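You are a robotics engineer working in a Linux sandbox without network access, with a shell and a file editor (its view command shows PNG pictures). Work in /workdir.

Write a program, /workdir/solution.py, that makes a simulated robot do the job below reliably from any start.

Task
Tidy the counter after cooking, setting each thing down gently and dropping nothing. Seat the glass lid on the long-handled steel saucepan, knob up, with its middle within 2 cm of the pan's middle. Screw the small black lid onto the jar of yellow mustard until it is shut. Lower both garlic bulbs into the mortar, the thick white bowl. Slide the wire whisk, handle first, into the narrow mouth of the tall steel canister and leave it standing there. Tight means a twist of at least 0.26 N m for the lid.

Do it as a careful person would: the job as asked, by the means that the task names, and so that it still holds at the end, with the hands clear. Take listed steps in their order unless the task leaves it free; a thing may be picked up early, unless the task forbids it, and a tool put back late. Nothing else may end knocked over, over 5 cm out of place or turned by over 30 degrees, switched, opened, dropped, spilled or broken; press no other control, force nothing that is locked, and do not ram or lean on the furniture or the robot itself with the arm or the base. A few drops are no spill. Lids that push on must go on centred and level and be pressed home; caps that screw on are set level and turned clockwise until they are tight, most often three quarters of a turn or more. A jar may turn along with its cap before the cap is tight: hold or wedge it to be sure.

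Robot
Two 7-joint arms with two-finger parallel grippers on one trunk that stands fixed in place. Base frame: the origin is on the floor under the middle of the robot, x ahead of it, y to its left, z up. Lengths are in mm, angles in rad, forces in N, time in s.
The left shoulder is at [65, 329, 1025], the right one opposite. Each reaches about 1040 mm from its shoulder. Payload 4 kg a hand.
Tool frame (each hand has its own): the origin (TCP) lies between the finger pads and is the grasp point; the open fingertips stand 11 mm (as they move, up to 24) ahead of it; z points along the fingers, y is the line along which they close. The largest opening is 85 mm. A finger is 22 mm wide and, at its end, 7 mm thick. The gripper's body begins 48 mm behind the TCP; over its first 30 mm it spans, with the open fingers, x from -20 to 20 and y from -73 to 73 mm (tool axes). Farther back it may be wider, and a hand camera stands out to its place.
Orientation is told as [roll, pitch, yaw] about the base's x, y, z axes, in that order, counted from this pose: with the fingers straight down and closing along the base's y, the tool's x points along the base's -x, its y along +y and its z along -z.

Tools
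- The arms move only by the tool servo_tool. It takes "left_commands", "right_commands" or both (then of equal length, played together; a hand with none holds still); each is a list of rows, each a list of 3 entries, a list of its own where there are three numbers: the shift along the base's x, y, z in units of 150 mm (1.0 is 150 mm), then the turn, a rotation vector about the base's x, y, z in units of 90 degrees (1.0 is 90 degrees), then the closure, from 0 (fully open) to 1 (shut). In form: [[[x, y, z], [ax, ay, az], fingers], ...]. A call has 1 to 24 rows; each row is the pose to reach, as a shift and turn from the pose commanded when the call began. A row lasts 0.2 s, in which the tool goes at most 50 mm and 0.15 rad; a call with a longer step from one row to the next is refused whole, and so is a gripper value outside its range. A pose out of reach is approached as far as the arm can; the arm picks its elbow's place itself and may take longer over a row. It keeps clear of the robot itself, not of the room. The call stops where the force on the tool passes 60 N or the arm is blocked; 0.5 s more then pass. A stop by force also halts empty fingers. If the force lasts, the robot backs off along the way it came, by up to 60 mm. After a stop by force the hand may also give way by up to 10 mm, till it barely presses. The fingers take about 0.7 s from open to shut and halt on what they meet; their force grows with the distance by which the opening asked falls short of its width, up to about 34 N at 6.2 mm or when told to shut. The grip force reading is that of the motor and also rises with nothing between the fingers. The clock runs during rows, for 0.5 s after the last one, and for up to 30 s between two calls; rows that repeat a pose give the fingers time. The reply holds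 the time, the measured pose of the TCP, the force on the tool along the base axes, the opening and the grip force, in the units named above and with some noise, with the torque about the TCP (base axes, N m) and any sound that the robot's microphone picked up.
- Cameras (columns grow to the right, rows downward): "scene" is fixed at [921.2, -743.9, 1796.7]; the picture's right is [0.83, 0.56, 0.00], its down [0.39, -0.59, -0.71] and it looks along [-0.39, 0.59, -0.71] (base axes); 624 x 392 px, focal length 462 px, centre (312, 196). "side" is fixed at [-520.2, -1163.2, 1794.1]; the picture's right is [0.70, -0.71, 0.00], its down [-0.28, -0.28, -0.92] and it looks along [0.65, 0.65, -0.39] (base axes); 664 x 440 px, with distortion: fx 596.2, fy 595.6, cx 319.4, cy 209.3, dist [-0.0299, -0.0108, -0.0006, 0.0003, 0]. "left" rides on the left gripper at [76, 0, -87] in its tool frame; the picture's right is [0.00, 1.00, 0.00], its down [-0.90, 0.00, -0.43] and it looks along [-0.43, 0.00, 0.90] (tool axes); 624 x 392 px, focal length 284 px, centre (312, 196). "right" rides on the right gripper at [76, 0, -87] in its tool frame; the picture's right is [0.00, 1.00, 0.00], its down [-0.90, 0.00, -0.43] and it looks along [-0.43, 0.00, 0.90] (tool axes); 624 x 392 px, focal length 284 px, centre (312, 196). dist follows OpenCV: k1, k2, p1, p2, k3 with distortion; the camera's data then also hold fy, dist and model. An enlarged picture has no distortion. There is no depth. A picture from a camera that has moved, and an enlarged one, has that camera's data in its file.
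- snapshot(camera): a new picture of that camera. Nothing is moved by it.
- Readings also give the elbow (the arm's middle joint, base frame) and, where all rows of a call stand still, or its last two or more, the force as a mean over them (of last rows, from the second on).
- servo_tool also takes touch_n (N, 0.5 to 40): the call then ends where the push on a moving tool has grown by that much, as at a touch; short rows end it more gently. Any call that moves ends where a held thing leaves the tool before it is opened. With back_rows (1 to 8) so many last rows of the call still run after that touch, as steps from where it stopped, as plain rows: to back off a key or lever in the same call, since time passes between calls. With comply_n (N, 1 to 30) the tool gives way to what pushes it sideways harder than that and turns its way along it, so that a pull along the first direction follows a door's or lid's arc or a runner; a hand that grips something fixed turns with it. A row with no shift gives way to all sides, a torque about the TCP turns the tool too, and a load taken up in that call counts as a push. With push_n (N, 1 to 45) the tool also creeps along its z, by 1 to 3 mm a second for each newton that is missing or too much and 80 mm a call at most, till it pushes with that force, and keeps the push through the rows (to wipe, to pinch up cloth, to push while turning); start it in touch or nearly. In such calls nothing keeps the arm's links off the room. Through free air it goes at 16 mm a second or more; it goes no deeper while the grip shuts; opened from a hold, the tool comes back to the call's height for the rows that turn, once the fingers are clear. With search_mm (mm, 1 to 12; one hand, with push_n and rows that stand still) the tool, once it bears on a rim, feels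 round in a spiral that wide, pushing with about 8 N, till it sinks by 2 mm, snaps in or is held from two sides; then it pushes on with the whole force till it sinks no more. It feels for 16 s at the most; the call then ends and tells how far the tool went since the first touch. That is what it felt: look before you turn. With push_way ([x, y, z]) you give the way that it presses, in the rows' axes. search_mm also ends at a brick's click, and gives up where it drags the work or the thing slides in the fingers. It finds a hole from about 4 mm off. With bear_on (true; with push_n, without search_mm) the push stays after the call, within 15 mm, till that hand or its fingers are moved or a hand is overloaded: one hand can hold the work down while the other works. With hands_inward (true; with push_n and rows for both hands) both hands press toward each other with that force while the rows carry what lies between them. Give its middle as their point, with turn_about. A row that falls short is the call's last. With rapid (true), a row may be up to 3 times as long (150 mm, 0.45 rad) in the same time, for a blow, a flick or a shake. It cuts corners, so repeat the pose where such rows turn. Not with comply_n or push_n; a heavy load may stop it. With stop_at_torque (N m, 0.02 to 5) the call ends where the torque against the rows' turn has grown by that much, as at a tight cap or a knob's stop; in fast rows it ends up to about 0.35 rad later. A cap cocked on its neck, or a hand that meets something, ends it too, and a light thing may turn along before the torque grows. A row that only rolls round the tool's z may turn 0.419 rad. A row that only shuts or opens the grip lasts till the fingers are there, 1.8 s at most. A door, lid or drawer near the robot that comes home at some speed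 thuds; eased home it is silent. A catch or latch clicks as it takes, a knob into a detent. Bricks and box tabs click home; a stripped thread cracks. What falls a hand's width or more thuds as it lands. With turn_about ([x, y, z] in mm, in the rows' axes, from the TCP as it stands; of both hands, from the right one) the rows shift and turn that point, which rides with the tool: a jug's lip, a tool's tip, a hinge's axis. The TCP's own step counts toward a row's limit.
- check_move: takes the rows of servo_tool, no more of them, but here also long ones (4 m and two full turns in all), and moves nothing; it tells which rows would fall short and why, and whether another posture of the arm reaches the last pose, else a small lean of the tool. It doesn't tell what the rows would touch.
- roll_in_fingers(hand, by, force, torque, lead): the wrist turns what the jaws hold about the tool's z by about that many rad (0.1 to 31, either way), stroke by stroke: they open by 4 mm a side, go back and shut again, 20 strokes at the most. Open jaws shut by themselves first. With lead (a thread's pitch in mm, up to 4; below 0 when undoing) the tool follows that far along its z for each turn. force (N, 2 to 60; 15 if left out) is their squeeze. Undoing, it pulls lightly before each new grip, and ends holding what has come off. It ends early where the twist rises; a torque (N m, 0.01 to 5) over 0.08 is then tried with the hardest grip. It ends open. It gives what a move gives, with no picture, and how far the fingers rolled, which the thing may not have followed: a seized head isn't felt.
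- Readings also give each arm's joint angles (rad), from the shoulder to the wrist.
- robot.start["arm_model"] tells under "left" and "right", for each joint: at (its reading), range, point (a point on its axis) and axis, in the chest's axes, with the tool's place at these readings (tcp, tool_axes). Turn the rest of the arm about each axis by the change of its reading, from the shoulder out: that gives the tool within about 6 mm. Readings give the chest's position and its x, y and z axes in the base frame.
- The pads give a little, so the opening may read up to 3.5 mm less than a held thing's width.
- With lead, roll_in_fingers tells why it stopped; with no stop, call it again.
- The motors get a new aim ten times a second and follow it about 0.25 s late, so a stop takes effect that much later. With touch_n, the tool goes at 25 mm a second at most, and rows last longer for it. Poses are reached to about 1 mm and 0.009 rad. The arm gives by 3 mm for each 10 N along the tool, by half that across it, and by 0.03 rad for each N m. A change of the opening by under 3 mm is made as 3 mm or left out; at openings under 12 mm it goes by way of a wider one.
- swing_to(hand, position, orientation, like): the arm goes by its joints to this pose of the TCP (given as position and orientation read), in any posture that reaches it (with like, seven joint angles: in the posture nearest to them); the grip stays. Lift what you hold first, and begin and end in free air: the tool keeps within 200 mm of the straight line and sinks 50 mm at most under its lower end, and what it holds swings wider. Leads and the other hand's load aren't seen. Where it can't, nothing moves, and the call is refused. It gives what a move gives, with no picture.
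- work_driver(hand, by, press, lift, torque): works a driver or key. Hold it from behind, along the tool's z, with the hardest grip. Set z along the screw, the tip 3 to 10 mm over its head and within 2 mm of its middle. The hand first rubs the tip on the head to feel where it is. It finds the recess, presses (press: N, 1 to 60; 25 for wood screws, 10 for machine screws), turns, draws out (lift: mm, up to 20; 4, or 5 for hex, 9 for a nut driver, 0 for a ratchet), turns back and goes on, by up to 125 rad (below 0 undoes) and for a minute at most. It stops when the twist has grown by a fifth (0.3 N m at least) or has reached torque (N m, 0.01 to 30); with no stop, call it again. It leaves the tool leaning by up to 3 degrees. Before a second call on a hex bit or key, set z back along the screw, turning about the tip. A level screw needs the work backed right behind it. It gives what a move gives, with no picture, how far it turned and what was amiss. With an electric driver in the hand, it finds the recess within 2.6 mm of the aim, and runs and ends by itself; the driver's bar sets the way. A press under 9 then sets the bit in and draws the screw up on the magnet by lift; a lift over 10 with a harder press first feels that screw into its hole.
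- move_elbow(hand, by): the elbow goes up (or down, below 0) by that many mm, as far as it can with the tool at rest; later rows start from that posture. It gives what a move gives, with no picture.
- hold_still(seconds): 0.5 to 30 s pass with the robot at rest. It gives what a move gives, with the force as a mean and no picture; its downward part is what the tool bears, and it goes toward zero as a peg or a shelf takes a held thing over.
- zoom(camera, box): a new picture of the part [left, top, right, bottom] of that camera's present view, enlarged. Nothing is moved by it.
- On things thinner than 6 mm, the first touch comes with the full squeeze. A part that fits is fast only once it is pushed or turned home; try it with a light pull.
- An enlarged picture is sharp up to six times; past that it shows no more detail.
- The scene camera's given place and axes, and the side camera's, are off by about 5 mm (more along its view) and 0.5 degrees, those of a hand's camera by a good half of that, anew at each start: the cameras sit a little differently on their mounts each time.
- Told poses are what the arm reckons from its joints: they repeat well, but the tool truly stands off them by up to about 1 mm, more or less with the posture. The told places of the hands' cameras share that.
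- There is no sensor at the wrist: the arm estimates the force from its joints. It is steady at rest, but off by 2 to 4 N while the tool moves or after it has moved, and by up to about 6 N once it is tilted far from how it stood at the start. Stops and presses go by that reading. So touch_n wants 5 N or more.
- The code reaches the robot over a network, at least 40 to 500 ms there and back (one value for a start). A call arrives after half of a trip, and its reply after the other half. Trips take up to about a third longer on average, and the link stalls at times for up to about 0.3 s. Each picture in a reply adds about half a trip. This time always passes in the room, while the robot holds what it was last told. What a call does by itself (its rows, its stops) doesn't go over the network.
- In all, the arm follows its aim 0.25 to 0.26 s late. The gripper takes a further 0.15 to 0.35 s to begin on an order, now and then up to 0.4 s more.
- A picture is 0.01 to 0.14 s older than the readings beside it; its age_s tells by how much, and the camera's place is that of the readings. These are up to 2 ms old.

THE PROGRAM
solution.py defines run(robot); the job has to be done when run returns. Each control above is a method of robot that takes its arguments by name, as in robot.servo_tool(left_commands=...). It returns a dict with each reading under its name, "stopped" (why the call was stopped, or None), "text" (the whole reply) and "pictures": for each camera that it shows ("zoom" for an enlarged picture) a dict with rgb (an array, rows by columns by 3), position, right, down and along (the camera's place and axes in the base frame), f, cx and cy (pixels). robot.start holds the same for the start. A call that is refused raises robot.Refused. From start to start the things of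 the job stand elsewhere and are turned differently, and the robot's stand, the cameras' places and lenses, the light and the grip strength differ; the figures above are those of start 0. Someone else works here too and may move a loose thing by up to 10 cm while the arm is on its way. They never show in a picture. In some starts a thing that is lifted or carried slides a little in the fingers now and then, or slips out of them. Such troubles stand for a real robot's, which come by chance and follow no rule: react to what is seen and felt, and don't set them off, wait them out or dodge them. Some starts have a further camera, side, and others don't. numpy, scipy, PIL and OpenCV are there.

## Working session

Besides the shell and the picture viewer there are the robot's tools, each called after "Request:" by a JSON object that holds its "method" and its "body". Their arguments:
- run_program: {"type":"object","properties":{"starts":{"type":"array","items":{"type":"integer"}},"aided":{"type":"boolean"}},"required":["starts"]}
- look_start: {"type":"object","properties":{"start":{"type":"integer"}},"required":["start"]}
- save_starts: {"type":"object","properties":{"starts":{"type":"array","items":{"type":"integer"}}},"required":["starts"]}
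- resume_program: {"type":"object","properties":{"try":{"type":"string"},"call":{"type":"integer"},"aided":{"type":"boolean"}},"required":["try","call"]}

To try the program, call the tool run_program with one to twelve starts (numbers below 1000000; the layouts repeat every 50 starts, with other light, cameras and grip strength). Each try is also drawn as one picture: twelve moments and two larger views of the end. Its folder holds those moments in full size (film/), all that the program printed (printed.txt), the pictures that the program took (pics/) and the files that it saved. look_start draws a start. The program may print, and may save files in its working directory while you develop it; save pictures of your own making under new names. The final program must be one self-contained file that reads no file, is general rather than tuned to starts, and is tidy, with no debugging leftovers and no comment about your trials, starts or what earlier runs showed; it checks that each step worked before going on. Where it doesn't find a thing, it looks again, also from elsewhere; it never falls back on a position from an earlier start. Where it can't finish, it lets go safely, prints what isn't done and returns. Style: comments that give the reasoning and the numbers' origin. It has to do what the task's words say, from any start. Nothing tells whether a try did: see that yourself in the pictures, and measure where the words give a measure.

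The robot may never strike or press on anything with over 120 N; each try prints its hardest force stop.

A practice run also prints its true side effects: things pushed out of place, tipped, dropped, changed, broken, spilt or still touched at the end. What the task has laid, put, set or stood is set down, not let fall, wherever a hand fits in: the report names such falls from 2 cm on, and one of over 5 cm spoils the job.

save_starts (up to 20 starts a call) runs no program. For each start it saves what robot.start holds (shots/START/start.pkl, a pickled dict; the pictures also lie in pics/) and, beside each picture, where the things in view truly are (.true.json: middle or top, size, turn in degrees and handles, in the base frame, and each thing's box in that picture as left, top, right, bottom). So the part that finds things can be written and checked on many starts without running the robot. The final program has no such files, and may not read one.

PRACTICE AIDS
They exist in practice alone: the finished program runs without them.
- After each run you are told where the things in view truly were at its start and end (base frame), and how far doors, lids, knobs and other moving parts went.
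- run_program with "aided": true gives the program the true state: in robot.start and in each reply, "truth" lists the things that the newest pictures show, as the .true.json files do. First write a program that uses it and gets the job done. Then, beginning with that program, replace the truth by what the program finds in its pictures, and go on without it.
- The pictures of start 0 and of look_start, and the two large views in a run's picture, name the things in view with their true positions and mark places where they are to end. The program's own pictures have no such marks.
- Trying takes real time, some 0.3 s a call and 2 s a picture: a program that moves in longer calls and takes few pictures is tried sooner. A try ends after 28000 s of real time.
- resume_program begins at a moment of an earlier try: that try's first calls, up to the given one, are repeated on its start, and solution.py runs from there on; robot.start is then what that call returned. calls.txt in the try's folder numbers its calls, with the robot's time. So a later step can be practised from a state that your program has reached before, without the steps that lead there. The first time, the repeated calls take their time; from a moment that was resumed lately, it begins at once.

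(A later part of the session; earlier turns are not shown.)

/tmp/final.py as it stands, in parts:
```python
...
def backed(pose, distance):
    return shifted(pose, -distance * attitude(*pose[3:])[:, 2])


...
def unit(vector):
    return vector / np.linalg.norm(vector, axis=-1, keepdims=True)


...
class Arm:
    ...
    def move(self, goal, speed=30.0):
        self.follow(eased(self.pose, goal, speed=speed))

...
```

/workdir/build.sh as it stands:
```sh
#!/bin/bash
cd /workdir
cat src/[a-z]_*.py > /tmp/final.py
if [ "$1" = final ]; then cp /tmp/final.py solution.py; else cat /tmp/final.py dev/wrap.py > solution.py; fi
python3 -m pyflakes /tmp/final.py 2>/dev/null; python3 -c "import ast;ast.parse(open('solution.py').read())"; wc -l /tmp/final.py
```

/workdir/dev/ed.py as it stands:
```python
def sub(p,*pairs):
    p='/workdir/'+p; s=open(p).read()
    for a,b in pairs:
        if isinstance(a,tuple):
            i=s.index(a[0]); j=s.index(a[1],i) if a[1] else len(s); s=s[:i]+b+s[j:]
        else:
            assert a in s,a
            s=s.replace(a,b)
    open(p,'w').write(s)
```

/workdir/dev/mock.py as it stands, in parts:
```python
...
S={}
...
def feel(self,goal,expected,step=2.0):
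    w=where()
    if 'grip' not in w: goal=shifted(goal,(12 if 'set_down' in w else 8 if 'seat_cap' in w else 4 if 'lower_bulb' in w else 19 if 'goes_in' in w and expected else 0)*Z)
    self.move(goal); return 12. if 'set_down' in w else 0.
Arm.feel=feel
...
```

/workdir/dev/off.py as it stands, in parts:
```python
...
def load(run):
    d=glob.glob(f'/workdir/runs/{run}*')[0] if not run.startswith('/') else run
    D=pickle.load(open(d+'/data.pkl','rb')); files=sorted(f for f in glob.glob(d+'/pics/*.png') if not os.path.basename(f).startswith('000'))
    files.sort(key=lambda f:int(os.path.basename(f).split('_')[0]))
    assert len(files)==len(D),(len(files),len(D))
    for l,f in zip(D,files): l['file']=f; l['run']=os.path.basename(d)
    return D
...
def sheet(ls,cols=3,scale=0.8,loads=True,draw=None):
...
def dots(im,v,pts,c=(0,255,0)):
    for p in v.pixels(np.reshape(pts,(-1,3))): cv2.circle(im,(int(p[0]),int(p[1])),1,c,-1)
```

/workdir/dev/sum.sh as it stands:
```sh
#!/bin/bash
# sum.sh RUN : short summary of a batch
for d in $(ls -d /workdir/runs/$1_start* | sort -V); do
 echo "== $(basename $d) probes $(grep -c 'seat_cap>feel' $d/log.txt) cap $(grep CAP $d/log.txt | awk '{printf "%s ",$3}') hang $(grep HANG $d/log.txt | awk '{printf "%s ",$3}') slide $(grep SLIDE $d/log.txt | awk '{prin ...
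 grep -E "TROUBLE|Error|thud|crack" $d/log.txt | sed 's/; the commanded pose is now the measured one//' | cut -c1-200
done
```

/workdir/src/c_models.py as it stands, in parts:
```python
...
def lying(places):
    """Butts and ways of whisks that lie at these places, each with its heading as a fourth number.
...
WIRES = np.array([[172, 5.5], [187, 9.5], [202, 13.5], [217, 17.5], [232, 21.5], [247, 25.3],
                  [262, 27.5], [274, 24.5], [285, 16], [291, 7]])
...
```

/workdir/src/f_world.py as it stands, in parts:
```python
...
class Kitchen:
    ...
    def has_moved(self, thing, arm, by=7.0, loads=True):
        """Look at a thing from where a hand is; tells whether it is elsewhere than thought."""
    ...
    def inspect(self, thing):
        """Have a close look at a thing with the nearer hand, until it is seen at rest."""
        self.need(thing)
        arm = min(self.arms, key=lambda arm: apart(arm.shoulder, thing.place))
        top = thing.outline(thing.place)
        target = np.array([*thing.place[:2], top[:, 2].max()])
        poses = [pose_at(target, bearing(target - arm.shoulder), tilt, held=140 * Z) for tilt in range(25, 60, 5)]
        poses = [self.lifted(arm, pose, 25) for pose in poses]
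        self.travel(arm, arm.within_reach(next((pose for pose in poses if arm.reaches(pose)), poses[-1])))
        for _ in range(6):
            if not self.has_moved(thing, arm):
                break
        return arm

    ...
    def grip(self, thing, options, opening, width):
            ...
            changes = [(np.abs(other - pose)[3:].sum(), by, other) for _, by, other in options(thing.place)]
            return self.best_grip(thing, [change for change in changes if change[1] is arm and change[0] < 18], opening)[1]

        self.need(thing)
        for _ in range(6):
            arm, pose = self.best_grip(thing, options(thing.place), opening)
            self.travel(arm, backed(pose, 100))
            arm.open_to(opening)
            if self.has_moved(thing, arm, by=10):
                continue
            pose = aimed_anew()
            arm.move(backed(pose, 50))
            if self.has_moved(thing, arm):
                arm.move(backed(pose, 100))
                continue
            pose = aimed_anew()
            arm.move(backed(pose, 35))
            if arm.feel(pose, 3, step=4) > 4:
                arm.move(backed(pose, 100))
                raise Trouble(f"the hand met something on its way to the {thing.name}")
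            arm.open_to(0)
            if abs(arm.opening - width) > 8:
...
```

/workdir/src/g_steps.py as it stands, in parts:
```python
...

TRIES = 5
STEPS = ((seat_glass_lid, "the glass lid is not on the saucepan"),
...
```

Request:
{"method": "run_program", "body": {"starts": [10,18,14,50,51,52,53,54,55,56], "aided": true}}

```text
start 10: the program ran to its end; ended at 541 s after 262 calls; force stops 0; side effects: garlic bulb was let fall 2 cm into its place; garlic bulb was let fall 3 cm into its place; picture: runs/026_start10/film.png
truly, at the start (base frame, mm): saucepan lid middle [640.0, 310.0, 944.0], turned -90.0 degrees; saucepan middle [820.0, 303.0, 964.0], turned 90.0 degrees; mustard jar middle [666.0, 12.0, 958.0], turned 179.0 degrees; garlic bulb middle [641.0, -61.0, 937.0], turned -100.0 degrees; mortar middle [927.0, 4.0, 960.0], turned -20.0 degrees; garlic bulb middle [747.0, 68.0, 937.0], turned -11.0 degrees; whisk middle [748.0, -123.0, 932.0], turned 101.0 degrees; steel canister middle [651.0, -424.0, 1005.0], turned -169.0 degrees; lid middle [600.0, 110.0, 921.0], turned -90.0 degrees; sponge middle [700.0, -520.0, 931.0]; toaster browning dial middle [772.0, -340.0, 953.0], turned to 100.0 degrees (shut 0.0, open 250.0)
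truly, at the end (base frame, mm): saucepan lid middle [820.0, 219.0, 1031.0], turned -97.0 degrees; saucepan middle [820.0, 303.0, 964.0], turned 90.0 degrees; mustard jar middle [666.0, 12.0, 958.0], turned 179.0 degrees; garlic bulb middle [954.0, -9.0, 967.0], turned -126.0 degrees; mortar middle [927.0, 4.0, 960.0], turned -20.0 degrees; garlic bulb middle [898.0, 20.0, 961.0], turned 174.0 degrees; whisk middle [657.0, -430.0, 1066.0], turned -163.0 degrees; steel canister middle [651.0, -424.0, 1005.0], turned -169.0 degrees
truly, parts that move: toaster browning dial turns from 0 (shut) to 250 (open) degrees: 100 at the start, 100 to 100 on the way, 100 at the end; toaster cancel button slides from 0 (shut) to 2 (open) mm: -0 at the start, -0 to -0 on the way, -0 at the end; toaster lever slides from 0 (shut) to 76 (open) mm: -0 at the start, -0 to -0 on the way, -0 at the end; top counter drawer slides from 0 (shut) to 495 (open) mm: 0 at the start, 0 to 0 on the way, 0 at the end; second counter drawer slides from 0 (shut) to 495 (open) mm: 0 at the start, 0 to 0 on the way, 0 at the end
All done.

start 18: the program ran to its end; ended at 992 s after 538 calls; force stops 0; side effects: none; picture: runs/026_start18/film.png
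truly, at the start (base frame, mm): saucepan lid middle [540.0, 310.0, 944.0], turned -90.0 degrees; saucepan middle [720.0, 303.0, 964.0], turned 90.0 degrees; mustard jar middle [600.0, 140.0, 958.0], turned -90.0 degrees; garlic bulb middle [591.0, -51.0, 937.0], turned 99.0 degrees; mortar middle [743.0, -8.0, 960.0], turned 78.0 degrees; garlic bulb middle [480.0, -40.0, 937.0], turned 84.0 degrees; whisk middle [648.0, -123.0, 932.0], turned 101.0 degrees; steel canister middle [545.0, -341.0, 1005.0], turned -88.0 degrees; lid middle [500.0, 110.0, 921.0], turned -90.0 degrees; toaster browning dial middle [672.0, -340.0, 953.0], turned to 100.0 degrees (shut 0.0, open 250.0); sponge middle [600.0, -520.0, 931.0]; toaster cancel button middle [675.0, -280.0, 953.0], slid to -0.0 (shut 0.0, open 2.0); toaster lever middle [781.0, -310.0, 1041.0], slid to -0.0 (shut 0.0, open 76.0)
truly, at the end (base frame, mm): saucepan lid middle [721.0, 219.0, 1031.0], turned -97.0 degrees; saucepan middle [720.0, 303.0, 964.0], turned 90.0 degrees; mustard jar middle [600.0, 140.0, 958.0], turned -89.0 degrees; garlic bulb middle [719.0, -2.0, 967.0], turned 104.0 degrees; mortar middle [743.0, -8.0, 960.0], turned 78.0 degrees; garlic bulb middle [767.0, -19.0, 967.0], turned 97.0 degrees; whisk middle [545.0, -342.0, 1066.0], turned -142.0 degrees; steel canister middle [545.0, -341.0, 1005.0], turned -88.0 degrees; sponge middle [600.0, -520.0, 931.0]; toaster browning dial middle [672.0, -340.0, 953.0], turned to 100.0 degrees (shut 0.0, open 250.0); lid middle [600.0, 140.0, 998.0], turned 95.0 degrees; toaster cancel button middle [675.0, -280.0, 953.0], slid to -0.0 (shut 0.0, open 2.0); toaster lever middle [781.0, -310.0, 1041.0], slid to -0.0 (shut 0.0, open 76.0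)
truly, parts that move: toaster browning dial turns from 0 (shut) to 250 (open) degrees: 100 at the start, 100 to 100 on the way, 100 at the end; toaster cancel button slides from 0 (shut) to 2 (open) mm: -0 at the start, -0 to -0 on the way, -0 at the end; toaster lever slides from 0 (shut) to 76 (open) mm: -0 at the start, -0 to -0 on the way, -0 at the end; top counter drawer slides from 0 (shut) to 495 (open) mm: 0 at the start, 0 to 0 on the way, 0 at the end; second counter drawer slides from 0 (shut) to 495 (open) mm: 0 at the start, 0 to 0 on the way, 0 at the end
Trying again: the whisk does not stay in its place.
Trying again: the whisk does not stay in its place.
Trying again: the whisk does not stay in its place.
Trying again: the whisk does not stay in its place.
All done.

start 14: the program ran to its end; ended at 504 s after 252 calls; force stops 0; side effects: none; picture: runs/026_start14/film.png
truly, at the start (base frame, mm): saucepan lid middle [572.0, 260.0, 944.0], turned -1.0 degrees; saucepan middle [770.0, 253.0, 964.0], turned 90.0 degrees; mustard jar middle [621.0, 58.0, 958.0], turned 0.0 degrees; garlic bulb middle [640.0, -290.0, 937.0], turned 146.0 degrees; mortar middle [881.0, -54.0, 960.0], turned 82.0 degrees; garlic bulb middle [665.0, -37.0, 937.0], turned -152.0 degrees; whisk middle [698.0, -173.0, 932.0], turned 101.0 degrees; steel canister middle [563.0, -407.0, 1005.0], turned 41.0 degrees; lid middle [550.0, 60.0, 921.0], turned -90.0 degrees; toaster cancel button middle [725.0, -330.0, 953.0], slid to -0.0 (shut 0.0, open 2.0); toaster browning dial middle [722.0, -390.0, 953.0], turned to 100.0 degrees (shut 0.0, open 250.0); sponge middle [650.0, -570.0, 931.0]
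truly, at the end (base frame, mm): saucepan lid middle [770.0, 170.0, 1030.0], turned -6.0 degrees; saucepan middle [770.0, 253.0, 964.0], turned 90.0 degrees; mustard jar middle [621.0, 58.0, 958.0], turned 1.0 degrees; garlic bulb middle [869.0, -61.0, 967.0], turned 163.0 degrees; mortar middle [881.0, -54.0, 960.0], turned 82.0 degrees; garlic bulb middle [910.0, -39.0, 967.0], turned -172.0 degrees; whisk middle [563.0, -404.0, 1066.0], turned -148.0 degrees; steel canister middle [563.0, -407.0, 1005.0], turned 41.0 degrees; sponge middle [650.0, -570.0, 931.0]; toaster browning dial middle [722.0, -390.0, 953.0], turned to 100.0 degrees (shut 0.0, open 250.0)
truly, parts that move: toaster cancel button slides from 0 (shut) to 2 (open) mm: -0 at the start, -0 to -0 on the way, -0 at the end; toaster browning dial turns from 0 (shut) to 250 (open) degrees: 100 at the start, 100 to 100 on the way, 100 at the end; toaster lever slides from 0 (shut) to 76 (open) mm: -0 at the start, -0 to -0 on the way, -0 at the end; top counter drawer slides from 0 (shut) to 495 (open) mm: 0 at the start, 0 to 0 on the way, 0 at the end; second counter drawer slides from 0 (shut) to 495 (open) mm: 0 at the start, 0 to 0 on the way, 0 at the end
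All done.

start 50: the program ran to its end; ended at 481 s after 234 calls; force stops 0; side effects: none; picture: runs/026_start50/film.png
truly, at the start (base frame, mm): saucepan lid middle [590.0, 260.0, 944.0], turned -90.0 degrees; saucepan middle [770.0, 253.0, 964.0], turned 90.0 degrees; mustard jar middle [650.0, 90.0, 958.0], turned -90.0 degrees; garlic bulb middle [612.0, -89.0, 937.0], turned 70.0 degrees; mortar middle [860.0, -37.0, 960.0], turned 80.0 degrees; garlic bulb middle [735.0, -89.0, 937.0], turned -164.0 degrees; whisk middle [698.0, -173.0, 932.0], turned 101.0 degrees; steel canister middle [620.0, -462.0, 1005.0], turned -55.0 degrees; lid middle [550.0, 60.0, 921.0], turned -90.0 degrees; toaster cancel button middle [725.0, -330.0, 953.0], slid to -0.0 (shut 0.0, open 2.0); toaster browning dial middle [722.0, -390.0, 953.0], turned to 100.0 degrees (shut 0.0, open 250.0); sponge middle [650.0, -570.0, 931.0]
truly, at the end (base frame, mm): saucepan lid middle [770.0, 170.0, 1030.0], turned -92.0 degrees; saucepan middle [770.0, 253.0, 964.0], turned 90.0 degrees; mustard jar middle [650.0, 90.0, 958.0], turned -90.0 degrees; garlic bulb middle [849.0, -52.0, 972.0], turned 52.0 degrees; mortar middle [860.0, -37.0, 960.0], turned 80.0 degrees; garlic bulb middle [886.0, -26.0, 967.0], turned -165.0 degrees; whisk middle [611.0, -462.0, 1066.0], turned -162.0 degrees; steel canister middle [620.0, -462.0, 1005.0], turned -55.0 degrees; sponge middle [650.0, -570.0, 931.0]; toaster browning dial middle [722.0, -390.0, 953.0], turned to 100.0 degrees (shut 0.0, open 250.0)
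truly, parts that move: toaster cancel button slides from 0 (shut) to 2 (open) mm: -0 at the start, -0 to -0 on the way, -0 at the end; toaster browning dial turns from 0 (shut) to 250 (open) degrees: 100 at the start, 100 to 100 on the way, 100 at the end; toaster lever slides from 0 (shut) to 76 (open) mm: -0 at the start, -0 to -0 on the way, -0 at the end; top counter drawer slides from 0 (shut) to 495 (open) mm: 0 at the start, 0 to 0 on the way, 0 at the end; second counter drawer slides from 0 (shut) to 495 (open) mm: 0 at the start, 0 to 0 on the way, 0 at the end
All done.

start 51: the program ran to its end; ended at 496 s after 234 calls; force stops 0; side effects: none; picture: runs/026_start51/film.png
truly, at the start (base frame, mm): saucepan lid middle [640.0, 310.0, 944.0], turned -90.0 degrees; saucepan middle [820.0, 303.0, 964.0], turned 90.0 degrees; mustard jar middle [700.0, 140.0, 958.0], turned -90.0 degrees; garlic bulb middle [616.0, 22.0, 937.0], turned -66.0 degrees; mortar middle [920.0, 27.0, 960.0], turned 15.0 degrees; garlic bulb middle [732.0, -50.0, 937.0], turned -77.0 degrees; whisk middle [748.0, -123.0, 932.0], turned 101.0 degrees; steel canister middle [651.0, -390.0, 1005.0], turned -106.0 degrees; lid middle [600.0, 110.0, 921.0], turned -90.0 degrees; sponge middle [700.0, -520.0, 931.0]; toaster browning dial middle [772.0, -340.0, 953.0], turned to 100.0 degrees (shut 0.0, open 250.0)
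truly, at the end (base frame, mm): saucepan lid middle [821.0, 219.0, 1031.0], turned -96.0 degrees; saucepan middle [820.0, 303.0, 964.0], turned 90.0 degrees; mustard jar middle [699.0, 140.0, 958.0], turned -90.0 degrees; garlic bulb middle [885.0, 38.0, 964.0], turned -129.0 degrees; mortar middle [920.0, 27.0, 960.0], turned 15.0 degrees; garlic bulb middle [952.0, 19.0, 968.0], turned -59.0 degrees; whisk middle [649.0, -390.0, 1066.0], turned -157.0 degrees; steel canister middle [651.0, -390.0, 1005.0], turned -106.0 degrees
truly, parts that move: toaster browning dial turns from 0 (shut) to 250 (open) degrees: 100 at the start, 100 to 100 on the way, 100 at the end; toaster cancel button slides from 0 (shut) to 2 (open) mm: -0 at the start, -0 to -0 on the way, -0 at the end; toaster lever slides from 0 (shut) to 76 (open) mm: -0 at the start, -0 to -0 on the way, -0 at the end; top counter drawer slides from 0 (shut) to 495 (open) mm: 0 at the start, 0 to 0 on the way, 0 at the end; second counter drawer slides from 0 (shut) to 495 (open) mm: 0 at the start, 0 to 0 on the way, 0 at the end
All done.

start 52: the program ran to its end; ended at 530 s after 237 calls; force stops 0; side effects: none; picture: runs/026_start52/film.png
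truly, at the start (base frame, mm): saucepan lid middle [590.0, 260.0, 944.0], turned -90.0 degrees; saucepan middle [770.0, 253.0, 964.0], turned 90.0 degrees; mustard jar middle [626.0, 91.0, 958.0], turned -95.0 degrees; garlic bulb middle [595.0, -97.0, 937.0], turned 175.0 degrees; mortar middle [799.0, -46.0, 960.0], turned 68.0 degrees; garlic bulb middle [635.0, 4.0, 937.0], turned -81.0 degrees; whisk middle [698.0, -173.0, 932.0], turned 101.0 degrees; steel canister middle [524.0, -402.0, 1005.0], turned 81.0 degrees; lid middle [550.0, 60.0, 921.0], turned -90.0 degrees; toaster cancel button middle [725.0, -330.0, 953.0], slid to -0.0 (shut 0.0, open 2.0); toaster browning dial middle [722.0, -390.0, 953.0], turned to 100.0 degrees (shut 0.0, open 250.0); sponge middle [650.0, -570.0, 931.0]
truly, at the end (base frame, mm): saucepan lid middle [769.0, 171.0, 1031.0], turned -95.0 degrees; saucepan middle [770.0, 253.0, 964.0], turned 90.0 degrees; mustard jar middle [626.0, 92.0, 958.0], turned -95.0 degrees; garlic bulb middle [830.0, -38.0, 967.0], turned 173.0 degrees; mortar middle [799.0, -46.0, 960.0], turned 68.0 degrees; garlic bulb middle [788.0, -56.0, 967.0], turned -84.0 degrees; whisk middle [525.0, -403.0, 1066.0], turned -147.0 degrees; steel canister middle [524.0, -402.0, 1005.0], turned 81.0 degrees; toaster browning dial middle [722.0, -390.0, 953.0], turned to 100.0 degrees (shut 0.0, open 250.0); sponge middle [650.0, -570.0, 931.0]
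truly, parts that move: toaster cancel button slides from 0 (shut) to 2 (open) mm: -0 at the start, -0 to -0 on the way, -0 at the end; toaster browning dial turns from 0 (shut) to 250 (open) degrees: 100 at the start, 100 to 100 on the way, 100 at the end; toaster lever slides from 0 (shut) to 76 (open) mm: -0 at the start, -0 to -0 on the way, -0 at the end; top counter drawer slides from 0 (shut) to 495 (open) mm: 0 at the start, 0 to 0 on the way, 0 at the end; second counter drawer slides from 0 (shut) to 495 (open) mm: 0 at the start, 0 to 0 on the way, 0 at the end
All done.

start 53: the program ran to its end; ended at 538 s after 243 calls; force stops 0; side effects: none; picture: runs/026_start53/film.png
truly, at the start (base frame, mm): saucepan lid middle [590.0, 310.0, 944.0], turned -90.0 degrees; saucepan middle [770.0, 303.0, 964.0], turned 90.0 degrees; mustard jar middle [625.0, 113.0, 958.0], turned 169.0 degrees; garlic bulb middle [596.0, 26.0, 937.0], turned -25.0 degrees; mortar middle [854.0, 13.0, 960.0], turned -114.0 degrees; garlic bulb middle [675.0, 15.0, 937.0], turned 121.0 degrees; whisk middle [698.0, -123.0, 932.0], turned 101.0 degrees; steel canister middle [567.0, -384.0, 1005.0], turned 26.0 degrees; lid middle [550.0, 110.0, 921.0], turned -90.0 degrees; sponge middle [650.0, -520.0, 931.0]; toaster browning dial middle [722.0, -340.0, 953.0], turned to 100.0 degrees (shut 0.0, open 250.0); toaster cancel button middle [725.0, -280.0, 953.0], slid to -0.0 (shut 0.0, open 2.0)
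truly, at the end (base frame, mm): saucepan lid middle [770.0, 220.0, 1030.0], turned -96.0 degrees; saucepan middle [770.0, 303.0, 964.0], turned 90.0 degrees; mustard jar middle [625.0, 113.0, 958.0], turned 169.0 degrees; garlic bulb middle [838.0, 7.0, 972.0], turned -42.0 degrees; mortar middle [854.0, 13.0, 960.0], turned -114.0 degrees; garlic bulb middle [881.0, 26.0, 967.0], turned 126.0 degrees; whisk middle [567.0, -380.0, 1066.0], turned -147.0 degrees; steel canister middle [567.0, -384.0, 1005.0], turned 26.0 degrees; sponge middle [650.0, -520.0, 931.0]; toaster browning dial middle [722.0, -340.0, 953.0], turned to 100.0 degrees (shut 0.0, open 250.0)
truly, parts that move: toaster browning dial turns from 0 (shut) to 250 (open) degrees: 100 at the start, 100 to 100 on the way, 100 at the end; toaster cancel button slides from 0 (shut) to 2 (open) mm: -0 at the start, -0 to -0 on the way, -0 at the end; toaster lever slides from 0 (shut) to 76 (open) mm: -0 at the start, -0 to -0 on the way, -0 at the end; top counter drawer slides from 0 (shut) to 495 (open) mm: 0 at the start, 0 to 0 on the way, 0 at the end; second counter drawer slides from 0 (shut) to 495 (open) mm: 0 at the start, 0 to 0 on the way, 0 at the end
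All done.

start 54: the program ran to its end; ended at 531 s after 271 calls; force stops 0; side effects: none; picture: runs/026_start54/film.png
truly, at the start (base frame, mm): saucepan lid middle [590.0, 360.0, 944.0], turned -90.0 degrees; saucepan middle [770.0, 353.0, 964.0], turned 90.0 degrees; mustard jar middle [667.0, 58.0, 958.0], turned 100.0 degrees; garlic bulb middle [592.0, 7.0, 937.0], turned -173.0 degrees; mortar middle [846.0, 54.0, 960.0], turned 160.0 degrees; garlic bulb middle [524.0, 58.0, 937.0], turned 177.0 degrees; whisk middle [698.0, -73.0, 932.0], turned 101.0 degrees; steel canister middle [605.0, -299.0, 1005.0], turned -101.0 degrees; lid middle [550.0, 160.0, 921.0], turned -90.0 degrees; sponge middle [650.0, -470.0, 931.0]; toaster browning dial middle [722.0, -290.0, 953.0], turned to 100.0 degrees (shut 0.0, open 250.0); toaster cancel button middle [725.0, -230.0, 953.0], slid to -0.0 (shut 0.0, open 2.0)
truly, at the end (base frame, mm): saucepan lid middle [769.0, 271.0, 1031.0], turned -98.0 degrees; saucepan middle [770.0, 353.0, 964.0], turned 90.0 degrees; mustard jar middle [667.0, 58.0, 958.0], turned 100.0 degrees; garlic bulb middle [872.0, 43.0, 967.0], turned -158.0 degrees; mortar middle [846.0, 54.0, 960.0], turned 160.0 degrees; garlic bulb middle [831.0, 61.0, 971.0], turned -180.0 degrees; whisk middle [607.0, -290.0, 1066.0], turned -142.0 degrees; steel canister middle [605.0, -299.0, 1005.0], turned -101.0 degrees; sponge middle [650.0, -470.0, 931.0]
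truly, parts that move: toaster browning dial turns from 0 (shut) to 250 (open) degrees: 100 at the start, 100 to 100 on the way, 100 at the end; toaster cancel button slides from 0 (shut) to 2 (open) mm: -0 at the start, -0 to -0 on the way, -0 at the end; toaster lever slides from 0 (shut) to 76 (open) mm: -0 at the start, -0 to -0 on the way, -0 at the end; top counter drawer slides from 0 (shut) to 495 (open) mm: 0 at the start, 0 to 0 on the way, 0 at the end; second counter drawer slides from 0 (shut) to 495 (open) mm: 0 at the start, 0 to 0 on the way, 0 at the end
All done.

start 55: the program ran to its end; ended at 846 s after 356 calls; force stops 0; side effects: none; picture: runs/026_start55/film.png
truly, at the start (base frame, mm): saucepan lid middle [540.0, 310.0, 944.0], turned -90.0 degrees; saucepan middle [720.0, 303.0, 964.0], turned 90.0 degrees; mustard jar middle [622.0, -51.0, 958.0], turned -94.0 degrees; garlic bulb middle [476.0, -55.0, 937.0], turned -144.0 degrees; mortar middle [786.0, 16.0, 960.0], turned 140.0 degrees; garlic bulb middle [586.0, 86.0, 937.0], turned 125.0 degrees; whisk middle [648.0, -123.0, 932.0], turned 101.0 degrees; steel canister middle [555.0, -216.0, 1005.0], turned 49.0 degrees; lid middle [500.0, 110.0, 921.0], turned -90.0 degrees; toaster browning dial middle [672.0, -340.0, 953.0], turned to 100.0 degrees (shut 0.0, open 250.0); sponge middle [600.0, -520.0, 931.0]; toaster cancel button middle [675.0, -280.0, 953.0], slid to -0.0 (shut 0.0, open 2.0); toaster lever middle [781.0, -310.0, 1041.0], slid to -0.0 (shut 0.0, open 76.0)
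truly, at the end (base frame, mm): saucepan lid middle [721.0, 221.0, 1031.0], turned -91.0 degrees; saucepan middle [720.0, 303.0, 964.0], turned 90.0 degrees; mustard jar middle [622.0, -52.0, 958.0], turned -94.0 degrees; garlic bulb middle [772.0, 26.0, 971.0], turned -122.0 degrees; mortar middle [786.0, 16.0, 960.0], turned 139.0 degrees; garlic bulb middle [816.0, 6.0, 967.0], turned 126.0 degrees; whisk middle [555.0, -214.0, 1066.0], turned -128.0 degrees; steel canister middle [555.0, -216.0, 1005.0], turned 49.0 degrees; sponge middle [600.0, -520.0, 931.0]; toaster browning dial middle [672.0, -340.0, 953.0], turned to 100.0 degrees (shut 0.0, open 250.0); toaster cancel button middle [675.0, -280.0, 953.0], slid to -0.0 (shut 0.0, open 2.0); toaster lever middle [781.0, -310.0, 1041.0], slid to -0.0 (shut 0.0, open 76.0)
truly, parts that move: toaster browning dial turns from 0 (shut) to 250 (open) degrees: 100 at the start, 100 to 100 on the way, 100 at the end; toaster cancel button slides from 0 (shut) to 2 (open) mm: -0 at the start, -0 to -0 on the way, -0 at the end; toaster lever slides from 0 (shut) to 76 (open) mm: -0 at the start, -0 to -0 on the way, -0 at the end; top counter drawer slides from 0 (shut) to 495 (open) mm: 0 at the start, 0 to 0 on the way, 0 at the end; second counter drawer slides from 0 (shut) to 495 (open) mm: 0 at the start, 0 to 0 on the way, 0 at the end
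Trying again: the left hand did not get there: stopped in row 6 (left hand): the held thing left the tool; the commanded pose is now the measured one.
Trying again: the left hand did not get there: stopped in row 6 (left hand): the held thing left the tool; the commanded pose is now the measured one.
Trying again: the left hand did not get there: stopped in row 6 (left hand): the held thing left the tool; the commanded pose is now the measured one.
All done.

start 56: the program ran to its end; ended at 502 s after 241 calls; force stops 0; side effects: none; picture: runs/026_start56/film.png
truly, at the start (base frame, mm): saucepan lid middle [640.0, 260.0, 944.0], turned -90.0 degrees; saucepan middle [820.0, 253.0, 964.0], turned 90.0 degrees; mustard jar middle [592.0, -34.0, 958.0], turned 49.0 degrees; garlic bulb middle [724.0, -93.0, 937.0], turned 63.0 degrees; mortar middle [914.0, -42.0, 960.0], turned -93.0 degrees; garlic bulb middle [722.0, 20.0, 937.0], turned -4.0 degrees; whisk middle [748.0, -173.0, 932.0], turned 101.0 degrees; steel canister middle [666.0, -459.0, 1005.0], turned 147.0 degrees; lid middle [600.0, 60.0, 921.0], turned -90.0 degrees; sponge middle [700.0, -570.0, 931.0]
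truly, at the end (base frame, mm): saucepan lid middle [819.0, 170.0, 1030.0], turned -95.0 degrees; saucepan middle [820.0, 253.0, 964.0], turned 90.0 degrees; mustard jar middle [592.0, -35.0, 958.0], turned 49.0 degrees; garlic bulb middle [942.0, -32.0, 967.0], turned 51.0 degrees; mortar middle [914.0, -42.0, 960.0], turned -93.0 degrees; garlic bulb middle [885.0, -63.0, 961.0], turned -96.0 degrees; whisk middle [667.0, -458.0, 1066.0], turned -173.0 degrees; steel canister middle [666.0, -459.0, 1005.0], turned 147.0 degrees
truly, parts that move: toaster browning dial turns from 0 (shut) to 250 (open) degrees: 100 at the start, 100 to 100 on the way, 100 at the end; toaster cancel button slides from 0 (shut) to 2 (open) mm: -0 at the start, -0 to -0 on the way, -0 at the end; toaster lever slides from 0 (shut) to 76 (open) mm: -0 at the start, -0 to -0 on the way, -0 at the end; top counter drawer slides from 0 (shut) to 495 (open) mm: 0 at the start, 0 to 0 on the way, 0 at the end; second counter drawer slides from 0 (shut) to 495 (open) mm: 0 at the start, 0 to 0 on the way, 0 at the end
All done.
```

```bash
cd /workdir; dev/sum.sh 026; grep -B22 -m1 TROUBLE runs/026_start18/log.txt | grep -E "whisk\[|travel " | sed 's/ servo / /; s/F\[[^]]*\] q\[[^]]*\]//' | cut -c1-130; grep -B5 -A3 TROUBLE runs/026_start55/log.txt | grep -v PIC | sed 's/ servo / /; s/stopped in row/row/' | cut -c1-190
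```

```text
== 026_start10 probes 2 cap 0.86  hang 0.68 0.63 0.67 0.61  slide 1.5 -2.0  rests 0.2 0.7  cpu 33.
   TROUBLE ('swing_to was refused: it found no way there; nothing moved',) close_jar>park>swing>_ti
== 026_start14 probes 6 cap 0.62  hang 0.66 0.62 0.61 0.68  slide -3.2 -4.5  rests 3.3  cpu 28.
== 026_start18 probes 7 cap 0.81  hang 0.68 0.58 0.51 0.72  slide -0.8 -3.8  rests -1.0 0.0  cpu 74.
   TROUBLE ('there is no room to grip the whisk',) sheathe_whisk>insert_whisk>best_grip>_ti
   TROUBLE ('the whisk does not stay in its place',) shift_whisk>pick>grip>_ti
   TROUBLE ('there is no room to grip the whisk',) sheathe_whisk>insert_whisk>best_grip>_ti
   TROUBLE ('the whisk does not stay in its place',) shift_whisk>pick>grip>_ti
   TROUBLE ('there is no room to grip the whisk',) sheathe_whisk>insert_whisk>best_grip>_ti
   TROUBLE ('the whisk does not stay in its place',) shift_whisk>pick>grip>_ti
   TROUBLE ('there is no room to grip the whisk',) sheathe_whisk>insert_whisk>best_grip>_ti
   TROUBLE ('the whisk does not stay in its place',) shift_whisk>pick>grip>_ti
   TROUBLE ('there is no room to grip the whisk',) sheathe_whisk>insert_whisk>best_grip>_ti
== 026_start50 probes 2 cap 0.82  hang 0.73 0.64 0.65 0.69  slide 4.0 -2.2  rests 0.0  cpu 27.
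== 026_start51 probes 2 cap 0.82  hang 0.7 0.57 0.57 0.63  slide 1.8 3.2  rests -0.8  cpu 28.
== 026_start52 probes 6 cap 0.74  hang 0.58 0.55 0.55 0.73  slide 4.5 -1.0  rests 1.4  cpu 30.
== 026_start53 probes 2 cap 0.74  hang 0.71 0.72 0.74 0.69  slide 2.8 2.5  rests -0.1  cpu 27.
== 026_start54 probes 2 cap 0.82  hang 0.7 0.65 0.67 0.74  slide 5.5 2.8  rests 1.4 -0.3 0.2  cpu 33.
== 026_start55 probes 2 cap 0.77  hang 0.69 0.67 0.68 0.54  slide 2.2 1.8  rests 0.2 -0.0  cpu 72.
   TROUBLE ('the left hand did not get there: stopped in row 6 (left hand): the held thing left the tool',) seat_glass_lid>pick>move>_ti
   TROUBLE ('the left hand did not get there: stopped in row 6 (left hand): the held thing left the tool',) seat_glass_lid>travel>_ti
   TROUBLE ('the left hand did not get there: stopped in row 6 (left hand): the held thing left the tool',) seat_glass_lid>pick>move>_ti
== 026_start56 probes 7 cap 0.85  hang 0.62 0.6 0.55 0.66  slide 1.8 4.2  rests -1.9  cpu 25.
182 t399 L stow_garlic>lower_bulb>travel [664.6 30.8 1062.9 -26.1 19.9 0.0] w47.2    ('[2 -1 12]', 9) 
192 t420 L inspect>travel>park>travel [436.2 411.7 1280.0 -0.8 41.3 -0.1] w55.4    
193 t422 L inspect>travel>park>travel [429.3 419.5 1284.3 -0.2 41.6 0.3] w55.4    
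195 t428 R stow_garlic>bulbs_inside>inspect>travel [688.9 -34.8 1133.1 25.1 25.2 0.1] w84.8    
       jar[599 140]0.82[-1.3 -0.4] mortar[743 -8]0.61[0.2 -0.5] whisk[649 -123 1]0.83[0.7 -0.1]
       glass lid[531 240]0.96[-0.2 0.5] black lid[500 110]0.84[0.5 0.0] garlic[585 84]0.64[-1.2 -1.5]
34 t88 L seat_glass_lid>pick>grip>move [504.6 245.6 1005.7 -10.9 33.9 0.1] w66.5 F[-1 1 -0] q[0.1 0.1 -0.1 2.1 0.0 0.4 -0.0]   
35 t91 L pick>grip>feel>creep [524.8 241.5 977.4 -11.0 33.9 0.1] w66.5 F[-1 1 -0] q[0.1 0.2 -0.1 2.1 0.0 0.3 -0.0]   
36 t93 L seat_glass_lid>pick>grip>open_to [524.7 241.7 977.2 -10.9 34.0 0.1] w40.8 F[-1 1 -0] q[0.1 0.2 -0.1 2.1 0.0 0.3 -0.0]   
37 t95 L seat_glass_lid>pick>move [524.7 241.1 998.7 -10.9 34.2 0.1] w0.0 F[-1 0 1] q[0.1 0.1 -0.1 2.1 0.0 0.3 -0.0] STOP row 6 (left hand): the held thing left the tool; the commanded pose 
   TROUBLE ('the left hand did not get there: row 6 (left hand): the held thing left the tool; the commanded pose is now the measured one',) seat_glass_lid>pick>move>_ti
39 t98 L let_go>release>open_to [524.7 241.1 999.1 -10.9 34.1 0.1] w16.1 F[-0 1 -1] q[0.1 0.1 -0.1 2.1 0.0 0.3 -0.0]   ('[-26 -1 49]', 0) 
40 t100 L let_go>release>move [497.1 246.9 1040.5 -10.9 34.1 0.1] w16.1 F[-1 0 -2] q[0.1 -0.0 -0.1 2.1 -0.0 0.5 0.0]   
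41 t104 L let_go>park>travel [430.4 419.6 1285.2 0.1 42.1 0.1] w16.1 F[-1 1 -3] q[-0.0 -0.3 0.3 1.6 -0.1 1.2 0.3]   
--
67 t167 L seat_glass_lid>pick>grip>move [505.9 246.4 1006.0 -10.8 34.0 0.0] w66.5 F[-0 -1 -0] q[0.2 0.1 0.0 2.1 -0.0 0.4 0.0]   
68 t170 L pick>grip>feel>creep [524.2 241.4 977.2 -10.9 34.0 0.1] w66.5 F[-0 1 -0] q[0.2 0.1 0.0 2.1 -0.0 0.3 0.0]   
69 t172 L seat_glass_lid>pick>grip>open_to [524.3 241.7 977.8 -10.9 34.2 0.1] w40.8 F[-1 1 2] q[0.2 0.1 0.0 2.1 -0.0 0.3 0.0]   
70 t174 L seat_glass_lid>pick>move [524.2 241.9 997.1 -10.9 34.1 0.1] w40.8 F[-0 -0 -5] q[0.2 0.1 0.0 2.1 -0.0 0.3 0.0]   ('[-13 -0 31]', 0) 
71 t176 L seat_glass_lid>travel [524.4 241.9 1076.2 -10.8 34.3 0.1] w0.0 F[-1 0 -3] q[0.2 0.0 0.0 1.9 -0.0 0.6 0.0] STOP row 6 (left hand): the held thing left the tool; the commanded pose i
   TROUBLE ('the left hand did not get there: row 6 (left hand): the held thing left the tool; the commanded pose is now the measured one',) seat_glass_lid>travel>_ti
73 t179 L let_go>release>open_to [524.4 241.8 1076.2 -10.8 34.2 0.1] w16.1 F[-1 0 -3] q[0.2 0.0 0.0 1.9 -0.0 0.6 0.0]   
74 t181 L let_go>release>move [497.1 246.8 1117.4 -10.8 34.2 0.1] w16.1 F[-1 0 -2] q[0.2 -0.1 0.0 1.9 -0.0 0.7 0.0]   
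75 t185 L let_go>park>travel [429.6 420.4 1284.9 -0.1 42.3 -0.2] w16.1 F[-0 -0 -2] q[0.1 -0.3 0.3 1.6 -0.1 1.1 0.3]   
--
       glass lid[530 241]0.96[-0.2 -0.2] black lid[501 110]0.83[1.0 0.0] garlic[584 85]0.65[-1.5 -1.0]
101 t247 L seat_glass_lid>pick>grip>move [503.5 245.8 1006.4 -10.8 34.1 -0.2] w66.5 F[-0 0 -1] q[0.1 0.1 -0.1 2.1 -0.0 0.4 0.0]   
102 t250 L pick>grip>feel>creep [523.3 241.4 976.4 -10.4 34.0 -0.1] w66.5 F[-0 1 -1] q[0.2 0.1 -0.0 2.1 0.0 0.3 -0.0]   
103 t252 L seat_glass_lid>pick>grip>open_to [523.1 241.8 977.3 -10.3 34.1 -0.1] w40.8 F[-0 0 -1] q[0.2 0.1 -0.0 2.1 0.0 0.3 -0.0]   
104 t255 L seat_glass_lid>pick>move [523.4 241.7 999.1 -10.3 34.1 -0.1] w0.0 F[-1 1 -0] q[0.1 0.1 -0.0 2.1 0.0 0.3 -0.0] STOP row 6 (left hand): the held thing left the tool; the commanded p
   TROUBLE ('the left hand did not get there: row 6 (left hand): the held thing left the tool; the commanded pose is now the measured one',) seat_glass_lid>pick>move>_ti
106 t258 L let_go>release>open_to [523.6 241.6 999.4 -10.3 34.1 -0.1] w16.1 F[-1 1 0] q[0.1 0.1 -0.0 2.1 0.0 0.3 -0.0]   ('[-27 -0 49]', 0) 
107 t260 L let_go>release>move [495.8 246.6 1039.8 -10.3 34.1 -0.1] w16.1 F[-1 1 -2] q[0.1 -0.0 -0.1 2.1 0.0 0.5 -0.0]   
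108 t264 L let_go>park>travel [430.3 420.0 1285.8 0.1 42.2 -0.1] w16.1 F[-0 -0 -2] q[0.0 -0.3 0.3 1.6 -0.1 1.2 0.3]   
```

```bash
cd /workdir; grep -A45 -m1 TROUBLE runs/026_start18/log.txt | grep -E "whisk\[|travel|grip>move" | sed 's/ servo / /; s/F\[[^]]*\] q\[[^]]*\]//' | cut -c1-130; python3 - <<'E'
exec(open('/workdir/dev/off.py').read())
L=[l for l in load('026_start18') if l['n']>197 and 'grip' in l['where']+'grip' and l['cam']=='right'][:4]
def draw(im,v,l):
    b,w=lying(l['places']['whisk7']); side=unit(np.cross(w,b-v.position))
    for s in (1,-1): dots(im,v,b+WIRES[:,:1]*w+s*WIRES[:,1:]*side)
    dots(im,v,b+np.arange(0,160,20)[:,None]*w)
sheet(L,cols=2,draw=draw,scale=1)
E
```

```text
200 t435 R shift_whisk>pick>grip>travel [567.2 -124.4 1028.4 1.5 34.8 -0.1] w84.8    
       whisk[647 -120 0]0.84[-0.8 2.7]
204 t440 R shift_whisk>pick>grip>move [553.7 -121.6 987.4 0.5 35.1 0.2] w43.9    
       whisk[640 -124 2]0.64[-7.6 -1.1]
207 t443 R shift_whisk>pick>grip>move [526.0 -120.8 1029.1 0.7 34.9 0.1] w43.9    
208 t445 R shift_whisk>pick>grip>travel [558.5 -127.1 1027.7 1.9 34.8 -0.1] w43.9    
       mortar[743 -8]0.44[0.2 -0.5] whisk[646 -122 0]0.83[-1.8 1.4]
212 t449 R shift_whisk>pick>grip>move [552.9 -122.7 987.5 0.6 35.3 -0.2] w43.9    
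       whisk[639 -122 -0]0.67[-9.3 1.2]
215 t452 R shift_whisk>pick>grip>move [524.2 -121.9 1027.9 0.4 35.0 0.1] w43.9    
216 t454 R shift_whisk>pick>grip>travel [557.0 -121.9 1028.2 -0.1 35.0 0.2] w43.9    
       mortar[743 -8]0.48[0.2 -0.5] whisk[647 -120 0]0.80[-1.3 2.7]
220 t459 R shift_whisk>pick>grip>move [553.9 -120.5 987.8 -0.1 34.8 -0.1] w43.9    
       whisk[636 -127 2]0.70[-11.8 -3.6]
223 t462 R shift_whisk>pick>grip>move [524.2 -120.9 1028.7 0.5 35.1 0.2] w43.9    
224 t464 R shift_whisk>pick>grip>travel [555.3 -130.2 1028.4 2.5 34.9 -0.0] w43.9    
       whisk[640 -124 2]0.79[-7.8 -1.1]
228 t468 R shift_whisk>pick>grip>move [546.6 -127.0 987.6 2.0 35.0 0.2] w43.9    
       whisk[630 -127 2]0.69[-17.8 -4.1]
231 t472 R shift_whisk>pick>grip>move [518.4 -127.9 1028.5 2.0 35.5 -0.2] w43.9    
232 t473 R shift_whisk>pick>grip>travel [548.3 -130.4 1028.5 1.9 34.7 -0.1] w43.9    
       whisk[640 -125 1]0.79[-7.6 -1.8]
236 t477 R pick>grip>travel>move [559.2 -126.8 1028.4 1.4 35.1 0.1] w43.9    
       mortar[743 -8]0.47[0.2 -0.5] whisk[646 -121 0]0.86[-1.6 2.2]
240 t482 R shift_whisk>pick>grip>move [553.4 -120.8 987.7 0.3 34.7 -0.1] w43.9    
       whisk[639 -122 -0]0.66[-9.3 0.9]
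243 t485 R shift_whisk>pick>grip>move [524.9 -121.0 1027.8 -0.1 34.9 0.1] w43.9    Traceback (most recent call last):
  File "<stdin>", line 7, in <module>
  File "<string>", line 25, in sheet
  File "<stdin>", line 4, in draw
KeyError: 'whisk7'
```

View /tmp/m1.png

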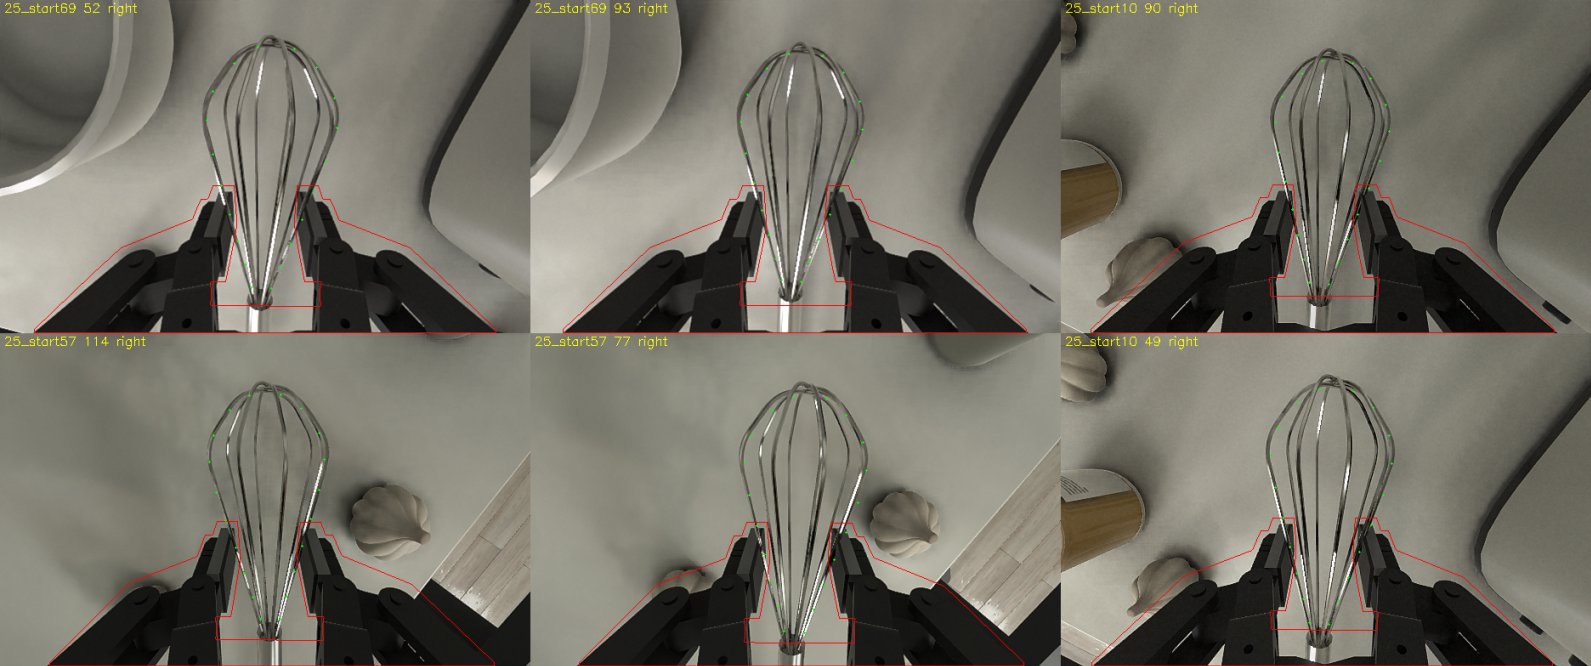

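```bash
cd /workdir; python3 - <<'E'
import sys; sys.path.insert(0,'dev')
from ed import sub
sub('src/f_world.py',
('''        for _ in range(6):
            arm, pose = self.best_grip''','''        for tolerance in range(7, 25, 3):    # it grows, for the two looks may disagree about a thing at rest
            arm, pose = self.best_grip'''),
("            if self.has_moved(thing, arm, by=10):","            if self.has_moved(thing, arm, by=tolerance + 3):"),
("            if self.has_moved(thing, arm):\n                arm.move(backed(pose, 100))","            if self.has_moved(thing, arm, by=tolerance):\n                arm.move(backed(pose, 100))"))
sub('src/g_steps.py',("TRIES = 5","TRIES = 8    # a thing may slip out of the fingers several times in a row"))
sub('dev/mock.py',("    self.move(goal); return 12.","    if 'seat_cap' in w: S['probe']=S.get('probe',0)+1; self.move(goal); return 8+6.5*(S['probe']%2)\n    self.move(goal); return 12."))
E
OMP_NUM_THREADS=1 python3 dev/mock.py 0 3; ./build.sh; grep -E "seat_cap>feel" runs/026_start{56,18,52}/log.txt | awk '{print $1,$6,$7,$8}' | sed 's/runs.026_//; s/.log.txt//' | tr '\n' ';'; grep -E "HANG like_cap" runs/026_start{56,18,52}/log.txt | sed 's/.*centre//'
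```

```text
1528 /tmp/final.py
start56:88 [602.4 16.5 1024.0;start56:91 [602.2 12.2 1023.7;start56:94 [602.0 12.8 1023.9;start56:97 [602.3 10.8 1023.7;start56:100 [603.8 13.0 1023.5;start56:103 [600.7 11.5 1023.5;start56:106 [603.8 11.5 1017.4;start18:86 [587.5 147.0 1027.0;start18:89 [588.5 143.3 1027.2;start18:92 [588.4 144.3 1027.2;start18:95 [589.2 142.6 1027.1;start18:98 [590.2 144.5 1027.1;start18:101 [587.3 142.8 1027.2;start18:104 [590.4 141.5 1019.3;start52:86 [626.7 96.1 1025.6;start52:89 [627.0 92.3 1025.8;start52:92 [626.2 93.2 1025.4;start52:95 [627.1 91.5 1025.7;start52:98 [628.1 94.0 1025.5;start52:101 [625.0 92.7 1018.9; [604.9 15.0 1023.2] [([604.0, 14.0, 1024.0], 0)]
 [601.8 11.6 1019.2] [([602.0, 12.0, 1019.0], 1)]
 [586.7 139.1 1024.4] [([586.0, 139.0, 1025.0], 0)]
 [586.3 138.7 1018.5] [([586.0, 141.0, 1018.0], 7)]
 [626.6 91.9 1025.5] [([627.0, 91.0, 1025.0], 0)]
 [624.8 90.7 1018.3] [([627.0, 91.0, 1017.0], 2)]
```

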